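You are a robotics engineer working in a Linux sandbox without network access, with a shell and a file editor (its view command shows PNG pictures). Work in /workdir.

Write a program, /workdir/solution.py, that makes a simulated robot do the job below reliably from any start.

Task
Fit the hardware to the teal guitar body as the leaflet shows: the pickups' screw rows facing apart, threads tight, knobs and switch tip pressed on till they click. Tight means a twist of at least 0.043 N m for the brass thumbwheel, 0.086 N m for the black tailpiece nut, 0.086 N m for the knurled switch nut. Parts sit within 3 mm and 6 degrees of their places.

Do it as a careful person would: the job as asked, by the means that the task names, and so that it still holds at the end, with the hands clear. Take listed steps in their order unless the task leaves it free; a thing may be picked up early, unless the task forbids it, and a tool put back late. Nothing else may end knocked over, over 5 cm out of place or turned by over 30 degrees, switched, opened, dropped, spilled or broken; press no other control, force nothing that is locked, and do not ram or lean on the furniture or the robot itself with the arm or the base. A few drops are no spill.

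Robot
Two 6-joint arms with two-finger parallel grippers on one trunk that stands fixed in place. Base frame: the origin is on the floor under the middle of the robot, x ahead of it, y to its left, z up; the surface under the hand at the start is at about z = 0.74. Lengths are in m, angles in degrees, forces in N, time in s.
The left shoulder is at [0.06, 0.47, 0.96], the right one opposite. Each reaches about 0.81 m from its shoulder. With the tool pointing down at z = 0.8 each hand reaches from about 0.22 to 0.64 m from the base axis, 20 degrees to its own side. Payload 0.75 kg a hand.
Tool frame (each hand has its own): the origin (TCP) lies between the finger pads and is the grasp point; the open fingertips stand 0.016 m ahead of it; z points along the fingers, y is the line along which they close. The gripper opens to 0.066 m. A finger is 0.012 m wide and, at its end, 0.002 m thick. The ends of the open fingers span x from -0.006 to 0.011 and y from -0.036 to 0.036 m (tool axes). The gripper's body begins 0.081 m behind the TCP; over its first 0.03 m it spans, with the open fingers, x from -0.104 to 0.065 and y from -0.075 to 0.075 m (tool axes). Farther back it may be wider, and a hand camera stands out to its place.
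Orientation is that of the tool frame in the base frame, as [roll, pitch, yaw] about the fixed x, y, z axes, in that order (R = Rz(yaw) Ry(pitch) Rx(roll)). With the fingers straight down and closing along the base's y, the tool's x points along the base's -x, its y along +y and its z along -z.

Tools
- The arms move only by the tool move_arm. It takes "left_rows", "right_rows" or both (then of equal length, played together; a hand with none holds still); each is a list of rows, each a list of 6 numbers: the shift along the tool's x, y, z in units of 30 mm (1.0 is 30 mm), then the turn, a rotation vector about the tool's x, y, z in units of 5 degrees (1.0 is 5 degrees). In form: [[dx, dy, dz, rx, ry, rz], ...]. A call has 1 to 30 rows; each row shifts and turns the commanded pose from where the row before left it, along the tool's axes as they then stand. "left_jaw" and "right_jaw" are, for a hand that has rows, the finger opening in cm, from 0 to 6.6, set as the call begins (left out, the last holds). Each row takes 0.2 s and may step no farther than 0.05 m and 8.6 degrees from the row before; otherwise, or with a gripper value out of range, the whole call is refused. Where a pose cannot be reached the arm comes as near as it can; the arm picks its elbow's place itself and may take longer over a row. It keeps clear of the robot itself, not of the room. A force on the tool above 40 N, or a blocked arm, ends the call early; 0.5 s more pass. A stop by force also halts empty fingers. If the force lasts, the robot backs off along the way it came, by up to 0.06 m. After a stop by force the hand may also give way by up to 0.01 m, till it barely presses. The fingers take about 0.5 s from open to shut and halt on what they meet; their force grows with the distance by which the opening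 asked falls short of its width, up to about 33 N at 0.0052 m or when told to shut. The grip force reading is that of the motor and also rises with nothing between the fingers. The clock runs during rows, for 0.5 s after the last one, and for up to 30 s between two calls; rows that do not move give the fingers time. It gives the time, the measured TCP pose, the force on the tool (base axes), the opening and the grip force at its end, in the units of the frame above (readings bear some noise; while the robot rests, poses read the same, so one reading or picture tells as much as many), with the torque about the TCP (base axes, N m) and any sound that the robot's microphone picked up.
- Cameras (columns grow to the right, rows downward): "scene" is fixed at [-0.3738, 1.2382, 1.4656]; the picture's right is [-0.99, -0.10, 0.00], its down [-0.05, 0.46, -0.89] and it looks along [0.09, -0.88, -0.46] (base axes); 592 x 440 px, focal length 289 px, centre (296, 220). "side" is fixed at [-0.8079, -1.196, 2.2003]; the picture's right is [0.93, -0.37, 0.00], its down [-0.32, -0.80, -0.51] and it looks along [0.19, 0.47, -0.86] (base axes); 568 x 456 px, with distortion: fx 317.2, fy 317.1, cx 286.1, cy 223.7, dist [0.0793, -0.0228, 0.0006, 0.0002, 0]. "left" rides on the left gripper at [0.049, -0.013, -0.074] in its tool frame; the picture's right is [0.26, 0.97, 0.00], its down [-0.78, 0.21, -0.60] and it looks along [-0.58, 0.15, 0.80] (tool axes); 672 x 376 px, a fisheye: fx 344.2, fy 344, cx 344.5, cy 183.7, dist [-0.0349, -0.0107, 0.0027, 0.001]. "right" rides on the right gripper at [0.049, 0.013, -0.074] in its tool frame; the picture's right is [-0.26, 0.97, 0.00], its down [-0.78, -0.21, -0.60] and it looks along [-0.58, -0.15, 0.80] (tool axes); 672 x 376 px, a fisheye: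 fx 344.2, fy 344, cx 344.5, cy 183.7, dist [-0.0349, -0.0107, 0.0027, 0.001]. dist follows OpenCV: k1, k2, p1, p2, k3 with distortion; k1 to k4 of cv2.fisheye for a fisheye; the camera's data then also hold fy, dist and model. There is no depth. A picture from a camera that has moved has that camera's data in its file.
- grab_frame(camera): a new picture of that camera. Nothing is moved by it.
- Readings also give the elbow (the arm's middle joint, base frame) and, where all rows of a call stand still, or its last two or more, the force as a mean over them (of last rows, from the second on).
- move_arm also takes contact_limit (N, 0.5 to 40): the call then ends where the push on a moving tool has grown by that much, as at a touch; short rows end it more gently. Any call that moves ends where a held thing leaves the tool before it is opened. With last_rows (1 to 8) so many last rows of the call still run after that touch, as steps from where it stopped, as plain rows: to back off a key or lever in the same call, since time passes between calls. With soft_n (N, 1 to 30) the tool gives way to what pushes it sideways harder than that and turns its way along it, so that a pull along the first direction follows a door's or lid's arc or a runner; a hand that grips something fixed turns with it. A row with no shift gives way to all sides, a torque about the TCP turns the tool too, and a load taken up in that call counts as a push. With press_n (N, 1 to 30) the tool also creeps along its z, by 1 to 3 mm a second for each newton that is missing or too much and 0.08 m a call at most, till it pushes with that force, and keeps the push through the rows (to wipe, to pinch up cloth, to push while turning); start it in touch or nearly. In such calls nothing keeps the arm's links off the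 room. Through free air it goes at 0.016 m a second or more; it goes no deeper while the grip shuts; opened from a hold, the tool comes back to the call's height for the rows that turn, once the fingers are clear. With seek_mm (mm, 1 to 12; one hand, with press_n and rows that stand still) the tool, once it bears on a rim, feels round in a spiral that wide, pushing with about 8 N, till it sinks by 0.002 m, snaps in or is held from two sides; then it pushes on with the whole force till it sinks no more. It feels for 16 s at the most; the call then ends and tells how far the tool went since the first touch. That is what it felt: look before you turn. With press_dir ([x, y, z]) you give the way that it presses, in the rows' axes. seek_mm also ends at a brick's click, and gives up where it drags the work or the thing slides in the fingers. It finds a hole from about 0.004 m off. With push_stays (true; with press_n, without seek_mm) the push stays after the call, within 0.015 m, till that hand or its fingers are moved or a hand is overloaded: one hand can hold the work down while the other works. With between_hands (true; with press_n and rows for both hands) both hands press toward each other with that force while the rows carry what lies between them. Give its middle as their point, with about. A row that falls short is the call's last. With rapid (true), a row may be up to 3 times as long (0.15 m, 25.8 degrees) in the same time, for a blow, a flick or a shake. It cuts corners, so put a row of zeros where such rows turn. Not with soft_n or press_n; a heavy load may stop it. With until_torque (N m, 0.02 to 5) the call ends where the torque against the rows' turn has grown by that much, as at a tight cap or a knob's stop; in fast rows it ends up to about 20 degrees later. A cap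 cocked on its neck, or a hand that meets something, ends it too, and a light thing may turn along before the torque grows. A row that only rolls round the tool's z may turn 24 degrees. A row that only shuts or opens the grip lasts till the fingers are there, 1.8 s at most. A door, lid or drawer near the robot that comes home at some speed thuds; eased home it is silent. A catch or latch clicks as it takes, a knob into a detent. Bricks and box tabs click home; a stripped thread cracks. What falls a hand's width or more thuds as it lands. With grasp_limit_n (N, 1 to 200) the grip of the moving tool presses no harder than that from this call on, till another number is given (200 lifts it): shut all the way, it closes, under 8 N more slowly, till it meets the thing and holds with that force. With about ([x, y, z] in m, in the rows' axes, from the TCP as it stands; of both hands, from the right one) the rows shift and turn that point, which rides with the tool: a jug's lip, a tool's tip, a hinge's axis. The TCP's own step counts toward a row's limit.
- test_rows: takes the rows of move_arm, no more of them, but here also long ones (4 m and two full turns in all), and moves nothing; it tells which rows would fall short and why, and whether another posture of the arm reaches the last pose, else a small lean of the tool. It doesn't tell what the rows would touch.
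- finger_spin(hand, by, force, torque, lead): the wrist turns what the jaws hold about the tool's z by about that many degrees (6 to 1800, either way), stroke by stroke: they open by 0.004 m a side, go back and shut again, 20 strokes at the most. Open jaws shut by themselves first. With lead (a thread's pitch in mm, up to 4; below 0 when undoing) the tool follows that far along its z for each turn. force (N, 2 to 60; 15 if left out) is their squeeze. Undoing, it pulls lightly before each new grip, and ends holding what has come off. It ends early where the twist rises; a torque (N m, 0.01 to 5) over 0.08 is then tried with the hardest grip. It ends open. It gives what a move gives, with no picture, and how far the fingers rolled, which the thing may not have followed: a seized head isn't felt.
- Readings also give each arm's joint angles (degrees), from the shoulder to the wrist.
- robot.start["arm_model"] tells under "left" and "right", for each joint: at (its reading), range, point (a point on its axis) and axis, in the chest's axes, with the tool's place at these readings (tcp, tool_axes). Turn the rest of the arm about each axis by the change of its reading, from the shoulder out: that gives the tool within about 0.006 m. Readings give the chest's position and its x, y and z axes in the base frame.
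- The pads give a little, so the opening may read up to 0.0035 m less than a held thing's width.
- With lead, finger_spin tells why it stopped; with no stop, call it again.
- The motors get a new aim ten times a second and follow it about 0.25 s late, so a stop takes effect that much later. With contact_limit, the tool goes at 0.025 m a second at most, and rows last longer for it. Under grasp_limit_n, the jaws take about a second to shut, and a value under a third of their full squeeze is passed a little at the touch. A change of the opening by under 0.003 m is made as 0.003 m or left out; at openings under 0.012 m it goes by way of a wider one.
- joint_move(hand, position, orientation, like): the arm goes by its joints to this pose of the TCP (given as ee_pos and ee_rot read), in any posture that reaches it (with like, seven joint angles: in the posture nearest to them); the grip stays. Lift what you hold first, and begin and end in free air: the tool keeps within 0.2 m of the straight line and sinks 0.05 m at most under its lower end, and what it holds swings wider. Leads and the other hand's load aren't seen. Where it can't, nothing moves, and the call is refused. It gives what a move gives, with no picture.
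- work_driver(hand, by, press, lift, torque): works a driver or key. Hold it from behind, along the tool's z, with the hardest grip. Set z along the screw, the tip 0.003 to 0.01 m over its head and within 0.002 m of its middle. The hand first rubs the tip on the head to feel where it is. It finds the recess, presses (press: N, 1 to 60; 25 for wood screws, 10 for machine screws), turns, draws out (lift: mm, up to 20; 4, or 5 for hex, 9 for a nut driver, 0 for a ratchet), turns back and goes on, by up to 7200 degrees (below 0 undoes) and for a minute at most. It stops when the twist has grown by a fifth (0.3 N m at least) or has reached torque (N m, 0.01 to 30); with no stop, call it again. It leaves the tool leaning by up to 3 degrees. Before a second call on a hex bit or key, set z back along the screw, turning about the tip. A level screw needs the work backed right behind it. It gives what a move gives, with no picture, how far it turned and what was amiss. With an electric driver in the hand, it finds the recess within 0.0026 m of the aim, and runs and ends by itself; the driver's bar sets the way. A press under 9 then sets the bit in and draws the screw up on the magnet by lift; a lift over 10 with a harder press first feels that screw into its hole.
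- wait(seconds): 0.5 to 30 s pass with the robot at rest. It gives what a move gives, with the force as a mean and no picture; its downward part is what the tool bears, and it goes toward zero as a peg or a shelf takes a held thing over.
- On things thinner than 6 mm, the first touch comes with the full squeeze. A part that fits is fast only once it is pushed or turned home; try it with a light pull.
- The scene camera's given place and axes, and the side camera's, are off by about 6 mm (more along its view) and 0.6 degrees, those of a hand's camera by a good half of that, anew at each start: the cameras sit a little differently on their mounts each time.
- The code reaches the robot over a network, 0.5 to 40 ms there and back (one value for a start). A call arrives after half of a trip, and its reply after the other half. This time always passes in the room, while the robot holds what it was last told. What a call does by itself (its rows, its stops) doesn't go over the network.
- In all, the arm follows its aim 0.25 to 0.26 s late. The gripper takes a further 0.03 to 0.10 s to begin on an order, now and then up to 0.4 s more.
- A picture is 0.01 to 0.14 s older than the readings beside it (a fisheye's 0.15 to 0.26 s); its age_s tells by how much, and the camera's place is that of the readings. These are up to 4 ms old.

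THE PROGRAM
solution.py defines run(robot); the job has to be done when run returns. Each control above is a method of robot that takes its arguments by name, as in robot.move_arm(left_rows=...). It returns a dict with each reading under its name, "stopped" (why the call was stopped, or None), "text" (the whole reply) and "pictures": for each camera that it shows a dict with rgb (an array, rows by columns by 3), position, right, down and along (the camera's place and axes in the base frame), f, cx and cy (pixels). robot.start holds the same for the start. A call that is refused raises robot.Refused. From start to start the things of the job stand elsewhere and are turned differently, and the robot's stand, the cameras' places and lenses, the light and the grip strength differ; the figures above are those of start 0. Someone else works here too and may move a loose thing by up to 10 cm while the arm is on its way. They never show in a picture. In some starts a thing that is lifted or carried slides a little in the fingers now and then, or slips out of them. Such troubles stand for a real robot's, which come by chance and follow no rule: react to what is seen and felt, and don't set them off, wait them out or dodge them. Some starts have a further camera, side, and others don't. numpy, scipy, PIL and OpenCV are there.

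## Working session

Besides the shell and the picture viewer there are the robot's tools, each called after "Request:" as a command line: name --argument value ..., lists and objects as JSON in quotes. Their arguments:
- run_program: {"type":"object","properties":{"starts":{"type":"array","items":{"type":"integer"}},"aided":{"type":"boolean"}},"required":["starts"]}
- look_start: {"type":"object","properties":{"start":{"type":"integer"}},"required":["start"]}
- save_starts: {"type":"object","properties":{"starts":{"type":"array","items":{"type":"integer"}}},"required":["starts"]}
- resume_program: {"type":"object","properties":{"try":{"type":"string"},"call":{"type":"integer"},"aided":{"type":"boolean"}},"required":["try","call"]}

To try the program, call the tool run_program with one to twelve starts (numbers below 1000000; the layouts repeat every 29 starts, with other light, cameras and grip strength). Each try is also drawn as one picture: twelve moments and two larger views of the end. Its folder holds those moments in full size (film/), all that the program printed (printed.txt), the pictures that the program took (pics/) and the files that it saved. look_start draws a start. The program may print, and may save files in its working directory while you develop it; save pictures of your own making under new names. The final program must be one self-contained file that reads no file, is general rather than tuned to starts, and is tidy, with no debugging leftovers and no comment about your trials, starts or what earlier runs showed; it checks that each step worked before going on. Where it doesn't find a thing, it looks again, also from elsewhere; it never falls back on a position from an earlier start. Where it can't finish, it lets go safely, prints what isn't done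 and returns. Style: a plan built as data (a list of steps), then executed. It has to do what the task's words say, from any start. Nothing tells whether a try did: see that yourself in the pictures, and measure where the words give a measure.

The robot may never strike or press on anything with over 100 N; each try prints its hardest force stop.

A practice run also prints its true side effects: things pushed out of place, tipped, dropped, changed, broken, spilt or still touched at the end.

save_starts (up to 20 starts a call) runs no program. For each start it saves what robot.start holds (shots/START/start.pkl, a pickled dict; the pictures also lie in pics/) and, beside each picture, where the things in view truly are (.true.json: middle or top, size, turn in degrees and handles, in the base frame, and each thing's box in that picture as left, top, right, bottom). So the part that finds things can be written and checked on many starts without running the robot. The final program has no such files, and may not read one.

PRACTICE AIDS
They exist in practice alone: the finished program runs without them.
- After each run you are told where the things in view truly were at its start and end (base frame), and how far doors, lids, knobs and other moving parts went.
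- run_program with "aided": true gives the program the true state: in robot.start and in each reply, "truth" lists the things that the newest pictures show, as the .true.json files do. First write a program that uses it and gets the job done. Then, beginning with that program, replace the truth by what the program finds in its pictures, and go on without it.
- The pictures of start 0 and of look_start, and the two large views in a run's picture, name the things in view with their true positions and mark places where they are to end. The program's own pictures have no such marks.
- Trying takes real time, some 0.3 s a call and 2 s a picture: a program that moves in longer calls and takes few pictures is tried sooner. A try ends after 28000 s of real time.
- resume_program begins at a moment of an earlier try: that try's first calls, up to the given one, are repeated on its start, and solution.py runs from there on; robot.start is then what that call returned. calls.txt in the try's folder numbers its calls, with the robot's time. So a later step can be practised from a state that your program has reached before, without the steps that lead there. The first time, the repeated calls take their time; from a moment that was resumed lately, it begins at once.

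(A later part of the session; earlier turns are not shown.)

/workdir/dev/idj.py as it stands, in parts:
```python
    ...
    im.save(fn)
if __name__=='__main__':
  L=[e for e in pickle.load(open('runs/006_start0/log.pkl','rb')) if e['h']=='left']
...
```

Request:
run_program --starts '[0,19,26,14]' --aided true

```text
start 0: the program ran to its end; ended at 142 s after 92 calls; force stops 0; side effects: none; picture: runs/007_start0/film.png
truly, at the start (base frame, m): teal guitar body middle [0.447, 0.027, 0.776], turned -90.0 degrees; covered pickup middle [0.292, 0.309, 0.752], turned 105.0 degrees; cream pickup ring middle [0.463, 0.3, 0.744], turned -97.0 degrees; covered pickup middle [0.344, 0.398, 0.752], turned 30.0 degrees; cream pickup ring middle [0.47, 0.389, 0.744], turned -80.0 degrees; six-saddle bridge middle [0.551, 0.368, 0.747], turned -11.0 degrees; chrome tailpiece middle [0.614, 0.359, 0.747], turned 169.0 degrees; cream control panel middle [0.326, -0.385, 0.756], turned 45.0 degrees; output jack middle [0.644, -0.309, 0.753], turned -110.0 degrees; round switch plate middle [0.46, -0.433, 0.741], turned -93.0 degrees; black pickguard middle [0.573, -0.277, 0.749], turned -90.0 degrees; black tailpiece nut middle [0.424, -0.337, 0.747], turned -110.0 degrees; brass thumbwheel middle [0.509, -0.347, 0.744], turned -87.0 degrees; black tailpiece nut middle [0.687, -0.363, 0.747], turned 33.0 degrees; chrome dome knob middle [0.41, -0.264, 0.75], turned 108.0 degrees; chrome dome knob middle [0.624, -0.443, 0.75], turned -29.0 degrees
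truly, at the end (base frame, m): teal guitar body middle [0.447, 0.027, 0.776], turned -90.0 degrees; covered pickup middle [0.292, 0.309, 0.752], turned 105.0 degrees; cream pickup ring middle [0.463, 0.3, 0.744], turned -97.0 degrees; covered pickup middle [0.344, 0.398, 0.752], turned 30.0 degrees; cream pickup ring middle [0.47, 0.389, 0.744], turned -80.0 degrees; six-saddle bridge middle [0.551, 0.368, 0.747], turned -11.0 degrees; chrome tailpiece middle [0.614, 0.359, 0.747], turned 169.0 degrees; cream control panel middle [0.326, -0.385, 0.756], turned 45.0 degrees; output jack middle [0.644, -0.309, 0.753], turned -110.0 degrees; round switch plate middle [0.46, -0.433, 0.741], turned -93.0 degrees; black pickguard middle [0.573, -0.277, 0.749], turned -90.0 degrees; brass thumbwheel middle [0.569, -0.448, 0.744], turned -114.0 degrees; black tailpiece nut middle [0.424, -0.337, 0.747], turned -110.0 degrees; brass thumbwheel middle [0.509, -0.347, 0.744], turned -87.0 degrees; black tailpiece nut middle [0.687, -0.363, 0.747], turned 33.0 degrees; chrome dome knob middle [0.41, -0.264, 0.75], turned 108.0 degrees
5 ] err [-0.1  1.8 -2.5] [0.1 0.  0.4] None [ 47.  45.  61.   0.  74. 120.] [-6.9, -6.5, 0.6] 0.066 0.0
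go right t 99.1 [ 0.357 -0.073  0.85 ] err [-0.5  0.  -1.1] [ 0.2 -0.1  0. ] None [53. 35. 79. -0. 66.  0.] [10.6, 15.1, -2.2] 0.066 0.0
go right t 102.3 [ 0.357 -0.123  0.84 ] err [-0.8  0.2 -1.7] [-0.1 -0.  -0.3] None [ 50.  29.  92.  -0.  59. -69.] [10.5, 12.7, -3.6] 0.066 0.0
go right t 107.7 [ 0.357 -0.093  0.9  ] err [-0.1 -0.6  2. ] [-0.1 -0.2  0.2] None [52. 28. 80. -0. 72. 70.] [-2.6, -3.1, -5.8] 0.066 0.0
go right t 110.9 [ 0.527 -0.143  0.84 ] err [ 0.2 -0.6 -1.5] [-0.1 -0.1  0.2] None [35. 53. 48. -0. 79. -0.] [-20.5, -15.1, -1.0] 0.066 0.0
go right t 114.1 [ 0.527 -0.143  0.84 ] err [ 0.6 -0.7 -1.7] [-0.1 -0.  -0. ] None [35. 53. 47. -0. 80. 80.] [-13.9, -8.7, 0.3] 0.066 0.0
go right t 119.7 [ 0.527 -0.143  0.86 ] err [ 2.7 -0.7  2.3] [ 0.1 -0.4 -0.3] None [ 35.  52.  45.  -0.  83. -80.] [14.6, 10.5, -3.3] 0.066 0.1
go right t 122.9 [ 0.397 -0.003  0.86 ] err [-0.2  0.1 -2.6] [-0.4  0.3 -0.1] None [54. 55. 41.  0. 85.  0.] [-5.5, -8.6, 0.4] 0.066 0.0
go right t 125.3 [ 0.307 -0.023  0.87 ] err [ 0.3  0.2 -1.5] [-0.1  0.1 -0.2] None [61. 37. 72. -0. 71. 40.] [11.0, 17.5, -1.8] 0.066 0.0
go right t 126.9 [ 0.347 -0.123  0.92 ] err [ 0.7 -0.5 -1.2] [-0.   0.   0.1] None [50. 22. 87.  0. 71. 40.] [9.8, 12.5, -2.1] 0.066 0.0
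go right t 127.7 [ 0.3477 -0.1235  0.92  ] err [ 0.7 -0.4  0.4] [-0.1 -0.   0. ] None [50. 22. 87. -0. 71. 40.] [-1.4, -1.3, -7.9] 0.066 0.0
go right t 130.2 [ 0.33 -0.3   0.88] err [-1.   0.  -1.6] [ 0.1 -0.3 -0.2] None [ 32.   3. 123.  -0.  53.   0.] [9.5, 7.1, -2.5] 0.066 0.0
go right t 132.2 [ 0.33 -0.45  0.88] err [ 0.9 -0.3 -0.1] [-0.   0.1  0.2] None [  4.  -5. 132.  -0.  52.  -0.] [9.4, 1.5, -3.5] 0.066 0.1
go right t 133.9 [ 0.48 -0.45  0.88] err [ 0.4  0.1 -0.1] [-0.  -0.   0.2] None [ 3. 20. 99. -0. 62. -0.] [-13.9, 1.3, -0.9] 0.066 0.1
go right t 135.7 [ 0.48 -0.3   0.88] err [ 0.4 -0.4 -0.4] [-0.1 -0.1 -0.1] None [22. 25. 90. -0. 65.  0.] [-14.1, -6.5, -1.2] 0.066 0.1
go right t 137.3 [ 0.58 -0.33  0.88] err [ 0.1  0.2 -0.9] [-0.1  0.1  0. ] None [15. 42. 60. -0. 78. -0.] [-20.7, -5.3, -1.4] 0.066 0.0
go right t 139.1 [ 0.58 -0.45  0.88] err [ 0.3 -0.5  0.7] [ 0.1 -0.1  0.2] None [ 2. 38. 68.  0. 74. -0.] [13.6, 0.3, -2.4] 0.066 0.0
go right t 141.7 [ 0.35 -0.3   0.95] err [ 1.7  0.6 -0.6] [-0.  -0.1  0. ] None [ 30.  -0. 112.  -0.  68.  30.] [11.1, 5.2, -0.9] 0.066 0.0
wall 1798366372.4878252 198.55262351036072

start 19: the program ran to its end; ended at 145 s after 92 calls; force stops 0; side effects: none; picture: runs/007_start19/film.png
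truly, at the start (base frame, m): teal guitar body middle [0.497, -0.023, 0.776], turned -90.0 degrees; covered pickup middle [0.452, 0.248, 0.752], turned -150.0 degrees; cream pickup ring middle [0.606, 0.333, 0.744], turned -157.0 degrees; covered pickup middle [0.376, 0.355, 0.752], turned -40.0 degrees; cream pickup ring middle [0.483, 0.354, 0.744], turned 133.0 degrees; six-saddle bridge middle [0.701, 0.363, 0.747], turned 168.0 degrees; chrome tailpiece middle [0.603, 0.24, 0.747], turned -83.0 degrees; cream control panel middle [0.317, -0.327, 0.756], turned -97.0 degrees; output jack middle [0.489, -0.286, 0.753], turned -9.0 degrees; round switch plate middle [0.636, -0.447, 0.747], turned -60.0 degrees; black pickguard middle [0.621, -0.336, 0.749], turned -93.0 degrees; brass thumbwheel middle [0.386, -0.323, 0.744], turned 26.0 degrees; black tailpiece nut middle [0.377, -0.262, 0.747], turned -118.0 degrees; brass thumbwheel middle [0.407, -0.412, 0.744], turned -156.0 degrees; black tailpiece nut middle [0.707, -0.31, 0.747], turned -114.0 degrees; chrome dome knob middle [0.438, -0.351, 0.75], turned -77.0 degrees
truly, at the end (base frame, m): teal guitar body middle [0.497, -0.023, 0.776], turned -90.0 degrees; covered pickup middle [0.452, 0.248, 0.752], turned -150.0 degrees; cream pickup ring middle [0.606, 0.333, 0.744], turned -157.0 degrees; covered pickup middle [0.376, 0.355, 0.752], turned -40.0 degrees; cream pickup ring middle [0.483, 0.354, 0.744], turned 133.0 degrees; six-saddle bridge middle [0.701, 0.363, 0.747], turned 168.0 degrees; chrome tailpiece middle [0.603, 0.24, 0.747], turned -83.0 degrees; cream control panel middle [0.317, -0.327, 0.756], turned -97.0 degrees; output jack middle [0.489, -0.286, 0.753], turned -9.0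 degrees; round switch plate middle [0.636, -0.447, 0.747], turned -60.0 degrees; black pickguard middle [0.621, -0.336, 0.749], turned -93.0 degrees; brass thumbwheel middle [0.386, -0.323, 0.744], turned 26.0 degrees; black tailpiece nut middle [0.377, -0.262, 0.747], turned -118.0 degrees; brass thumbwheel middle [0.407, -0.412, 0.744], turned -156.0 degrees; black tailpiece nut middle [0.707, -0.31, 0.747], turned -114.0 degrees; chrome dome knob middle [0.438, -0.351, 0.75], turned -77.0 degrees
.123  0.85 ] err [1.8 1.  5.1] [ 0.6 -0.6 -0.1] None [ 40.  44.  61.   0.  74. 120.] [17.7, 14.6, -1.2] 0.066 0.0
go right t 101.5 [ 0.407 -0.123  0.85 ] err [-1.5  0.2 -2.8] [ 0.   0.1 -0.1] None [45. 34. 81.  0. 65.  0.] [9.3, 9.1, -4.4] 0.066 0.2
go right t 104.7 [ 0.407 -0.173  0.84 ] err [-1.3 -0.2 -0.7] [ 0.1  0.1 -0.5] None [ 41.  29.  92.   0.  59. -70.] [13.2, 12.4, -3.7] 0.066 0.0
go right t 110.2 [ 0.407 -0.143  0.9  ] err [-0.4  0.7  1.6] [0.  0.2 0.1] None [43. 28. 81.  0. 72. 70.] [-1.3, -2.6, -7.0] 0.066 0.0
go right t 113.4 [ 0.577 -0.193  0.84 ] err [-0.8 -1.2  1. ] [ 0.3  0.1 -0.2] None [28. 54. 45.  0. 78. -0.] [-25.8, -13.2, -1.2] 0.066 0.0
go right t 116.6 [ 0.577 -0.193  0.84 ] err [ 1.7 -0.2 -0.6] [ 0.2  0.1 -0.1] None [28. 55. 43.  0. 79. 80.] [-25.0, -14.3, 0.5] 0.066 0.1
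go right t 122.2 [ 0.577 -0.193  0.86 ] err [2.  0.5 2.8] [ 0.3 -0.1 -0.2] None [ 28.  54.  41.   0.  82. -80.] [-4.9, -2.4, -7.8] 0.066 0.1
go right t 125.5 [ 0.447 -0.053  0.86 ] err [-1.   1.3  0.7] [ 0.2  0.1 -0. ] None [47. 51. 46.  0. 82.  0.] [-16.0, -18.3, 0.0] 0.066 0.1
go right t 127.9 [ 0.357 -0.073  0.87 ] err [-0.7  0.8 -0.7] [-0.   0.1  0.1] None [53. 34. 77.  0. 69. 40.] [13.7, 16.5, -2.8] 0.066 0.1
go right t 129.5 [ 0.397 -0.173  0.92 ] err [ 1.8 -0.2 -1. ] [0.1 0.1 0. ] None [41. 22. 87.  0. 71. 40.] [12.5, 12.4, -1.4] 0.066 0.1
go right t 130.3 [ 0.3988 -0.1732  0.92  ] err [-0.3 -0.4  0. ] [-0.1  0.2  0. ] None [41. 22. 87.  0. 71. 40.] [0.7, 1.7, -5.7] 0.066 0.0
go right t 132.9 [ 0.33 -0.3   0.88] err [-1.3  1.3 -0.6] [-0.1  0.1 -0.1] None [ 33.   3. 123.   0.  54.   0.] [9.7, 7.3, -1.7] 0.066 0.0
go right t 134.9 [ 0.33 -0.45  0.88] err [ 0.9 -0.3  0. ] [ 0.2 -0.2  0.4] None [  4.  -5. 133.   0.  52.  -1.] [12.3, 1.9, -2.2] 0.066 0.1
go right t 136.7 [ 0.48 -0.45  0.88] err [-1.9 -0.6  1.2] [-0.  -0.   0.1] None [ 3. 19. 99.  0. 62. -0.] [-14.2, 0.2, -0.1] 0.066 0.2
go right t 138.7 [ 0.48 -0.3   0.88] err [1.4 0.6 2. ] [ 0.1  0.  -0.1] None [22. 25. 89.  0. 66.  0.] [-15.2, -5.8, -1.4] 0.066 0.1
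go right t 140.3 [ 0.58 -0.33  0.88] err [-0.1  0.2 -0.7] [-0.1 -0.1 -0.3] None [15. 42. 60. -0. 78.  0.] [-22.0, -5.8, -1.6] 0.066 0.1
go right t 142.1 [ 0.58 -0.45  0.88] err [ 0.  -2.5 -1.8] [ 0.1  0.1 -0.1] None [ 2. 38. 68.  0. 74. -0.] [23.6, 1.1, -0.9] 0.066 0.0
go right t 144.8 [ 0.35 -0.3   0.95] err [ 1.7  2.4 -1.4] [-0.  -0.  -0.1] None [ 31.   0. 112.   0.  68.  31.] [10.8, 6.7, -0.9] 0.066 0.0
wall 1798366378.0566125 202.07857608795166

start 26: the program ran to its end; ended at 144 s after 92 calls; force stops 0; side effects: none; picture: runs/007_start26/film.png
truly, at the start (base frame, m): teal guitar body middle [0.447, 0.127, 0.776], turned -90.0 degrees; covered pickup middle [0.278, 0.431, 0.752], turned 180.0 degrees; cream pickup ring middle [0.43, 0.444, 0.744], turned 1.0 degrees; covered pickup middle [0.291, 0.522, 0.752], turned 35.0 degrees; cream pickup ring middle [0.548, 0.423, 0.744], turned 74.0 degrees; six-saddle bridge middle [0.622, 0.409, 0.747], turned -179.0 degrees; chrome tailpiece middle [0.777, 0.405, 0.747], turned 71.0 degrees; cream control panel middle [0.375, -0.158, 0.756], turned 171.0 degrees; output jack middle [0.288, -0.257, 0.753], turned 16.0 degrees; round switch plate middle [0.541, -0.314, 0.741], turned -62.0 degrees; black pickguard middle [0.552, -0.176, 0.748], turned -93.0 degrees; brass thumbwheel middle [0.255, 0.083, 0.744], turned -54.0 degrees; black tailpiece nut middle [0.663, -0.336, 0.747], turned 49.0 degrees; brass thumbwheel middle [0.472, -0.287, 0.744], turned -49.0 degrees; black tailpiece nut middle [0.646, -0.057, 0.747], turned -94.0 degrees; chrome dome knob middle [0.407, -0.252, 0.75], turned -6.0 degrees
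truly, at the end (base frame, m): teal guitar body middle [0.447, 0.127, 0.776], turned -90.0 degrees; covered pickup middle [0.278, 0.431, 0.752], turned 180.0 degrees; cream pickup ring middle [0.43, 0.444, 0.744], turned 1.0 degrees; covered pickup middle [0.291, 0.522, 0.752], turned 35.0 degrees; cream pickup ring middle [0.548, 0.423, 0.744], turned 74.0 degrees; six-saddle bridge middle [0.622, 0.409, 0.747], turned -179.0 degrees; chrome tailpiece middle [0.777, 0.405, 0.747], turned 71.0 degrees; cream control panel middle [0.375, -0.158, 0.756], turned 171.0 degrees; output jack middle [0.288, -0.257, 0.753], turned 16.0 degrees; round switch plate middle [0.541, -0.314, 0.741], turned -62.0 degrees; black pickguard middle [0.552, -0.176, 0.748], turned -93.0 degrees; black tailpiece nut middle [0.663, -0.336, 0.747], turned 49.0 degrees; brass thumbwheel middle [0.472, -0.287, 0.744], turned -49.0 degrees; chrome dome knob middle [0.407, -0.252, 0.75], turned -6.0 degrees; chrome dome knob middle [0.487, -0.351, 0.75], turned -143.0 degrees; chrome dome knob middle [0.328, -0.321, 0.75], turned -1.0 degrees
 t 95.5 [0.427 0.027 0.85 ] err [ 0.7 -2.  -4.9] [-0.4  0.5 -0.2] None [ 53.  55.  43.   0.  71. 120.] [5.1, 7.5, 1.5] 0.066 0.1
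go right t 100.3 [0.357 0.027 0.85 ] err [ 0.7 -0.6  3. ] [ 0.4  0.1 -0.2] None [59. 54. 44.  0. 82. -0.] [-1.3, -2.6, -6.3] 0.066 0.1
go right t 103.4 [ 0.357 -0.023  0.84 ] err [-0.8 -1.  -1.8] [-0.   0.2  0.1] None [ 56.  44.  64.   0.  72. -70.] [7.8, 11.8, -4.5] 0.066 0.1
go right t 108.8 [0.357 0.007 0.9  ] err [-0.9  1.2 -0.7] [ 0.1 -0.   0.1] None [58. 48. 45.  0. 87. 70.] [-11.8, -20.8, -2.3] 0.066 0.1
go right t 112.4 [ 0.527 -0.043  0.84 ] err [ 0.3 -1.   1.5] [ 0.1 -0.  -0.4] None [42. 55. 44.  0. 65.  0.] [-10.3, -7.9, 1.5] 0.066 0.2
go right t 115.6 [ 0.527 -0.043  0.84 ] err [ 1.5 -1.2 -0.8] [ 0.1 -0.3 -0.1] None [42. 56. 44. -0. 64. 80.] [6.3, 5.2, 3.3] 0.066 0.1
go right t 121.2 [ 0.527 -0.043  0.86 ] err [-1.4 -4.4 -3. ] [-0.7  0.6 -0.2] None [ 42.  53.  45.  -0.  66. -80.] [10.4, 9.9, -4.7] 0.066 0.1
go right t 124.6 [0.397 0.097 0.86 ] err [ 1.  -0.6 -1.3] [-0.3 -0.1  0.3] None [59. 56. 42.  0. 59. -0.] [-11.9, -21.3, 0.1] 0.066 0.0
go right t 127.1 [0.307 0.077 0.87 ] err [1.6 2.5 4.7] [ 0.3 -0.1 -0.1] None [66. 53. 41.  0. 78. 40.] [2.3, 1.0, -5.1] 0.066 0.1
go right t 128.7 [ 0.347 -0.023  0.92 ] err [ 0.4 -1.2 -0.5] [ 0.1 -0.2 -0.2] None [57. 38. 59. -0. 82. 40.] [11.6, 18.1, -0.4] 0.066 0.1
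go right t 129.5 [ 0.3474 -0.0242  0.92  ] err [ 0.1 -0.2  1. ] [0. 0. 0.] None [57. 38. 59. -0. 83. 40.] [-1.7, -2.1, -5.5] 0.066 0.0
go right t 132.4 [ 0.33 -0.3   0.88] err [-0.5  0.1 -1.1] [-0.2  0.3 -0.1] None [ 32.   4. 123.  -0.  54.   0.] [9.5, 7.4, -2.6] 0.066 0.0
go right t 134.4 [ 0.33 -0.45  0.88] err [-0.4 -1.7  0.4] [-0.1  0.1  0.3] None [  4.  -5. 133.  -0.  52.  -0.] [10.9, 1.9, -1.8] 0.066 0.1
go right t 136.4 [ 0.48 -0.45  0.88] err [0.4 0.7 1.1] [-0.1 -0.  -0. ] None [ 3. 20. 99. -0. 62.  0.] [-12.7, -0.7, -0.3] 0.066 0.1
go right t 138.2 [ 0.48 -0.3   0.88] err [ 1.6 -0.1  0.1] [-0.1 -0.3  0.3] None [22. 25. 90. -0. 65. -0.] [-12.5, -6.2, -1.3] 0.066 0.1
go right t 139.7 [ 0.58 -0.33  0.88] err [-3.7 -0.9  1.5] [ 0.1 -0.4 -0.1] None [15. 41. 62. -0. 77.  0.] [-17.1, -4.9, -2.1] 0.066 0.2
go right t 141.3 [ 0.58 -0.45  0.88] err [ 0.4 -3.   3. ] [ 0.2 -0.3 -0.1] None [ 2. 38. 68.  0. 74. -0.] [15.9, 1.0, -2.5] 0.066 0.0
go right t 143.9 [ 0.35 -0.3   0.95] err [ 3.3 -0.1  0.1] [ 0.2 -0.1  0.1] None [ 30.  -0. 112.   0.  68.  30.] [10.2, 5.7, -1.0] 0.066 0.1
wall 1798366371.3735385 197.43618750572205

start 14: the program ran to its end; ended at 144 s after 92 calls; force stops 0; side effects: none; picture: runs/007_start14/film.png
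truly, at the start (base frame, m): teal guitar body middle [0.426, 0.048, 0.776], turned -98.0 degrees; covered pickup middle [0.342, 0.411, 0.752], turned -99.0 degrees; cream pickup ring middle [0.427, 0.315, 0.744], turned -89.0 degrees; covered pickup middle [0.755, 0.324, 0.752], turned -25.0 degrees; cream pickup ring middle [0.504, 0.403, 0.744], turned -108.0 degrees; six-saddle bridge middle [0.313, 0.332, 0.747], turned -60.0 degrees; chrome tailpiece middle [0.623, 0.387, 0.747], turned 125.0 degrees; cream control panel middle [0.338, -0.318, 0.756], turned -90.0 degrees; output jack middle [0.284, -0.447, 0.753], turned 121.0 degrees; round switch plate middle [0.685, -0.345, 0.741], turned -57.0 degrees; black pickguard middle [0.573, -0.276, 0.749], turned -90.0 degrees; brass thumbwheel middle [0.263, -0.25, 0.744], turned -95.0 degrees; black tailpiece nut middle [0.485, -0.387, 0.747], turned 21.0 degrees; brass thumbwheel middle [0.392, -0.359, 0.744], turned 171.0 degrees; black tailpiece nut middle [0.333, -0.504, 0.747], turned 154.0 degrees; chrome dome knob middle [0.424, -0.458, 0.75], turned -42.0 degrees
truly, at the end (base frame, m): teal guitar body middle [0.426, 0.048, 0.776], turned -98.0 degrees; covered pickup middle [0.342, 0.411, 0.752], turned -99.0 degrees; cream pickup ring middle [0.427, 0.315, 0.744], turned -89.0 degrees; covered pickup middle [0.755, 0.324, 0.752], turned -25.0 degrees; cream pickup ring middle [0.504, 0.403, 0.744], turned -108.0 degrees; six-saddle bridge middle [0.313, 0.332, 0.747], turned -60.0 degrees; chrome tailpiece middle [0.623, 0.387, 0.747], turned 125.0 degrees; cream control panel middle [0.338, -0.318, 0.756], turned -90.0 degrees; output jack middle [0.284, -0.447, 0.753], turned 121.0 degrees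; round switch plate middle [0.685, -0.345, 0.741], turned -57.0 degrees; black pickguard middle [0.573, -0.276, 0.749], turned -90.0 degrees; brass thumbwheel middle [0.263, -0.25, 0.744], turned -95.0 degrees; black tailpiece nut middle [0.485, -0.387, 0.747], turned 21.0 degrees; brass thumbwheel middle [0.392, -0.359, 0.744], turned 171.0 degrees; black tailpiece nut middle [0.333, -0.504, 0.747], turned 154.0 degrees; chrome dome knob middle [0.424, -0.458, 0.75], turned -42.0 degrees
6.4 [ 0.406 -0.052  0.85 ] err [-1.7  0.3 -6.2] [-0.3  0.2  0.1] None [ 51.  45.  61.  -0.  74. 120.] [-0.7, -1.4, 0.6] 0.066 0.2
go right t 101.0 [ 0.336 -0.052  0.85 ] err [-1.1  0.1 -1.9] [-0.1  0.2 -0.1] None [57. 36. 77.  0. 67.  0.] [10.7, 14.8, -2.7] 0.066 0.1
go right t 104.2 [ 0.336 -0.102  0.84 ] err [ 0.5  1.  -2.1] [-0.2  0.2  0.1] None [ 53.  30.  90.   0.  60. -70.] [7.4, 10.5, -3.6] 0.066 0.1
go right t 109.7 [ 0.336 -0.072  0.9  ] err [-0.2  1.4  1.6] [0.2 0.  0.2] None [55. 29. 78.  0. 72. 70.] [2.9, 5.1, -5.8] 0.066 0.2
go right t 112.9 [ 0.506 -0.122  0.84 ] err [ 1.4 -0.6  2. ] [ 0.1 -0.1 -0.3] None [38. 51. 50. -0. 79.  0.] [-11.2, -8.3, 1.3] 0.066 0.0
go right t 116.1 [ 0.506 -0.122  0.84 ] err [-0.8 -2.5 -5.8] [-0.2  0.5 -0.3] None [38. 52. 51.  0. 78. 80.] [6.8, 5.2, 3.6] 0.066 0.1
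go right t 121.7 [ 0.506 -0.122  0.86 ] err [2.  0.2 6.5] [ 0.4 -0.3 -0.3] None [ 38.  50.  47.   0.  82. -80.] [-3.5, -3.3, -5.1] 0.066 0.1
go right t 125.0 [0.376 0.018 0.86 ] err [-2.4  1.2 -2.9] [-0.   0.1  0.2] None [57. 53. 43.  0. 82. -0.] [-13.1, -22.0, -0.8] 0.066 0.1
go right t 127.4 [ 0.286 -0.002  0.87 ] err [-1.4 -1.6 -3.8] [-0.3  0.2 -0. ] None [64. 38. 69.  0. 73. 40.] [9.8, 18.1, -2.0] 0.066 0.0
go right t 129.0 [ 0.326 -0.102  0.92 ] err [-1.1 -0.6 -2.3] [ 0.2  0.1 -0.2] None [54. 22. 87.  0. 71. 40.] [8.7, 12.9, -2.0] 0.066 0.0
go right t 129.8 [ 0.3249 -0.1026  0.92  ] err [ 1.  -0.2 -0.2] [ 0.  -0.2 -0.4] None [54. 22. 86.  0. 71. 40.] [1.4, 0.6, -7.4] 0.066 0.0
go right t 132.4 [ 0.33 -0.3   0.88] err [ 0.1 -0.3  0. ] [-0.   0.2 -0.1] None [ 32.   3. 123.   0.  54.  -0.] [10.5, 6.8, -2.5] 0.066 0.1
go right t 134.2 [ 0.33 -0.45  0.88] err [-1.3 -0.5 -2.8] [0.3 0.  0.3] None [  4.  -5. 133.   0.  51.  -1.] [11.1, 1.1, -2.7] 0.066 0.0
go right t 136.2 [ 0.48 -0.45  0.88] err [1.9 0.9 2.3] [ 0.1 -0.3  0.1] None [ 3. 20. 98.  0. 62. -0.] [-12.3, 0.5, -0.3] 0.066 0.0
go right t 138.0 [ 0.48 -0.3   0.88] err [2.1 1.5 3.9] [ 0.1 -0.2 -0. ] None [22. 25. 89. -0. 66.  0.] [-12.2, -5.8, -0.9] 0.066 0.0
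go right t 139.6 [ 0.58 -0.33  0.88] err [ 0.7 -2.  -0.4] [ 0.1 -0.2 -0.4] None [15. 42. 60. -0. 78.  0.] [-18.7, -4.4, -1.9] 0.066 0.1
go right t 141.3 [ 0.58 -0.45  0.88] err [-0.5 -0.3 -1.5] [0.1 0.5 0.1] None [ 2. 38. 67.  0. 75. -0.] [20.3, 1.0, -2.0] 0.066 0.0
go right t 143.9 [ 0.35 -0.3   0.95] err [ 0.1 -1.5 -0.4] [ 0.1 -0.1  0. ] None [ 30.  -1. 112.   0.  68.  30.] [10.1, 5.4, -2.1] 0.066 0.0
wall 1798366375.0697677 199.54491448402405
```

```bash
cd /workdir; grep wall runs/007*/printed.txt; cat runs/007_start0/printed.txt | head -30
```

```text
runs/007_start0/printed.txt:wall 1798366173.9352021
runs/007_start0/printed.txt:wall 1798366372.4878252 198.55262351036072
runs/007_start14/printed.txt:wall 1798366175.5248535
runs/007_start14/printed.txt:wall 1798366375.0697677 199.54491448402405
runs/007_start19/printed.txt:wall 1798366175.9780374
runs/007_start19/printed.txt:wall 1798366378.0566125 202.07857608795166
runs/007_start26/printed.txt:wall 1798366173.9373515
runs/007_start26/printed.txt:wall 1798366371.3735385 197.43618750572205
wall 1798366173.9352021
go left t 2.2 [0.35 0.3  0.95] err [-1.4 -1.3 -2. ] [0.1 0.  0. ] None [ 31.  -0. 112.  -0.  68.  31.] [11.2, -7.4, 1.4] 0.066 0.1
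go right t 3.5 [ 0.35 -0.3   0.95] err [-0.2  0.6 -1.2] [-0.2  0.5 -0.1] None [ 30.   0. 112.   0.  69.  31.] [11.7, 7.4, 0.5] 0.066 0.0
go left t 5.8 [0.427 0.127 0.93 ] err [-0.5  0.7 -2.5] [ 0.6  0.3 -0. ] None [43. 32. 69. -0. 80.  0.] [-14.4, 13.2, -3.9] 0.066 0.0
go left t 7.1 [0.427 0.127 0.85 ] err [0.1 0.4 0.9] [ 0.2 -0.1 -0.1] None [43. 36. 76. -0. 67. -0.] [2.6, -2.4, 6.1] 0.066 0.2
go left t 9.7 [0.427 0.127 0.85 ] err [-0.3  0.7 -1.6] [ 0.2 -0.1 -0.2] None [43. 36. 77. -0. 67. 60.] [4.8, -3.3, 4.4] 0.066 0.0
go left t 14.1 [0.427 0.127 0.85 ] err [-0.9  0.8 -3.1] [ 0.2  0.1 -0.1] None [ 43.  37.  77.  -0.  67. -60.] [-5.9, 5.5, 0.9] 0.066 0.1
go left t 20.3 [0.427 0.127 0.85 ] err [ 0.5 -0.5 -2.2] [ 0.1 -0.  -0.3] None [ 43.  37.  76.  -0.  67. 120.] [-1.4, 1.1, 1.8] 0.066 0.0
go left t 28.7 [0.427 0.127 0.85 ] err [-0.8  1.3 -4.5] [0.6 0.2 0.2] None [  43.   37.   77.   -0.   67. -120.] [-5.5, 5.3, 0.8] 0.066 0.1
go left t 33.3 [0.337 0.107 0.85 ] err [ 1.6  0.7 -0.6] [ 0.1 -0.2 -0. ] None [53. 28. 91. -0. 61. -0.] [10.3, -13.8, -3.4] 0.066 0.0
go left t 36.2 [0.337 0.167 0.85 ] err [ 0.9  0.8 -0.7] [ 0.3 -0.2  0.2] None [ 48.  21. 103.  -0.  56.  70.] [9.5, -12.0, -3.1] 0.066 0.0
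go left t 41.4 [0.337 0.167 0.9  ] err [ 1.5  1.5 -0.5] [ 0.2 -0.2  0.3] None [ 47.  16. 100.  -0.  64. -70.] [-1.0, 0.5, -7.9] 0.066 0.1
go left t 44.4 [0.447 0.187 0.84 ] err [ 0.9 -0.2  0. ] [ 0.1  0.  -0. ] None [36. 33. 84. -0. 63.  0.] [-14.1, 9.5, 0.2] 0.066 0.0
go left t 46.4 [0.477 0.147 0.84 ] err [-0.2  0.1  0.9] [ 0.3  0.2 -0.3] None [38. 42. 67. -0. 71. 30.] [-15.8, 13.1, -0.6] 0.066 0.1
go left t 49.2 [0.397 0.057 0.85 ] err [ 0.1  0.3 -0.6] [ 0.1 -0.  -0.1] None [51. 43. 65. -0. 73. -0.] [-13.3, 16.8, -0.3] 0.066 0.1
go left t 51.4 [0.397 0.027 0.87 ] err [0.5 0.8 0. ] [ 0.  -0.4 -0.2] None [53. 47. 53. -0. 80. 40.] [-14.3, 19.9, -2.8] 0.066 0.0
go left t 52.9 [0.307 0.027 0.87 ] err [-0.8  0.6  0.3] [ 0.2 -0.1  0.3] None [61. 36. 74. -0. 71. 40.] [10.4, -18.1, -1.7] 0.066 0.0
go left t 54.9 [0.307 0.177 0.92 ] err [ 1.3  0.4 -1.3] [ 0.1 -0.1 -0.4] None [ 50.  10. 105.  -0.  65.  39.] [10.1, -11.7, 0.3] 0.066 0.1
go left t 55.7 [0.3083 0.1774 0.92  ] err [ 0.5 -0.1 -0.1] [ 0.  -0.   0.3] None [ 50.  10. 105.  -0.  65.  40.] [-1.3, 1.0, -8.2] 0.066 0.3
go left t 58.0 [0.33 0.3  0.88] err [ 0.4  0.5 -0.9] [ 0.1 -0.3  0.2] None [ 32.   3. 123.  -0.  54.   0.] [11.6, -6.7, -1.7] 0.066 0.2
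go left t 59.8 [0.33 0.45 0.88] err [ 0.4 -0.8  0.9] [ 0.1 -0.3 -0.1] None [  4.  -5. 133.  -0.  52.   0.] [12.1, -1.6, -1.3] 0.066 0.0
go left t 61.6 [0.48 0.45 0.88] err [1.  1.3 0.5] [-0.1  0.   0.4] None [ 2. 20. 99.  0. 62.  0.] [-14.5, -0.8, -1.3] 0.066 0.1
go left t 63.5 [0.48 0.3  0.88] err [-0.7  0.2 -0.7] [-0.  -0.1  0. ] None [22. 25. 90. -0. 65.  0.] [-14.1, 5.5, -2.0] 0.066 0.0
go left t 65.1 [0.58 0.33 0.88] err [-1.2  1.1 -1.5] [ 0.1  0.2 -0. ] None [15. 42. 60. -0. 78. -0.] [-21.2, 5.3, -3.0] 0.066 0.1
go left t 66.7 [0.58 0.45 0.88] err [ 0.7 -1.7  0.7] [-0.  -0.1  0. ] None [ 2. 38. 67. -0. 75.  0.] [23.6, -0.7, -0.3] 0.066 0.0
go left t 69.3 [0.35 0.3  0.95] err [1.4 0.  0.4] [-0.1 -0.1 -0. ] None [ 30.  -0. 112.   0.  68.  30.] [11.4, -5.6, -1.7] 0.066 0.0
go right t 71.6 [ 0.427 -0.073  0.93 ] err [ 0.  -1.3 -0.6] [-0.1  0.1 -0.1] None [47. 41. 53.  0. 87. -0.] [-15.3, -17.3, -4.4] 0.066 0.1
go right t 73.0 [ 0.427 -0.073  0.85 ] err [ 0.7  0.2 -0.4] [0.1 0.1 0.1] None [47. 45. 61.  0. 74. -0.] [3.2, 3.0, 5.0] 0.066 0.0
go right t 75.6 [ 0.427 -0.073  0.85 ] err [ 0.  -0.2 -2.1] [ 0.1  0.1 -0. ] None [ 47.  45.  62.   0.  74. -60.] [-1.6, -1.4, 2.4] 0.066 0.0
go right t 80.0 [ 0.427 -0.073  0.85 ] err [ 0.3  0.3 -2. ] [0.  0.  0.1] None [47. 45. 62.  0. 74. 60.] [-7.6, -7.5, -1.3] 0.066 0.0
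```

```bash
cd /workdir; cat > dev/mont.py <<'EOF'
import sys,pickle,cv2,numpy as np,glob
def mont(ims,fn,cols=2,sc=1,names=None):
    ims=[cv2.resize(i,None,fx=sc,fy=sc,interpolation=cv2.INTER_CUBIC if sc>1 else cv2.INTER_AREA) if sc!=1 else i.copy() for i in ims]
    if names:
        for i,n in zip(ims,names): cv2.putText(i,n,(3,i.shape[0]-5),0,0.45,(255,255,0),1)
    while len(ims)%cols: ims.append(ims[0]*0)
    cv2.imwrite(fn,np.vstack([np.hstack(ims[i:i+cols]) for i in range(0,len(ims),cols)])[...,::-1])
if __name__=='__main__':
    fn,cols,sc=sys.argv[1],int(sys.argv[2]),float(sys.argv[3]);fs=sys.argv[4:]
    mont([pickle.load(open(f,'rb'))['pic']['rgb'] if f.endswith('pkl') else cv2.imread(f)[...,::-1].copy() for f in fs],fn,cols,sc,[f.split('/')[-1] for f in fs])
EOF
python3 dev/mont.py pics/a.png 2 1 runs/007_start0/left00[1-8]g.pkl; python3 dev/mont.py pics/b.png 2 1 runs/007_start0/right00[12378]g.pkl runs/007_start0/right01[012]g.pkl
```

```text
(no output)
```

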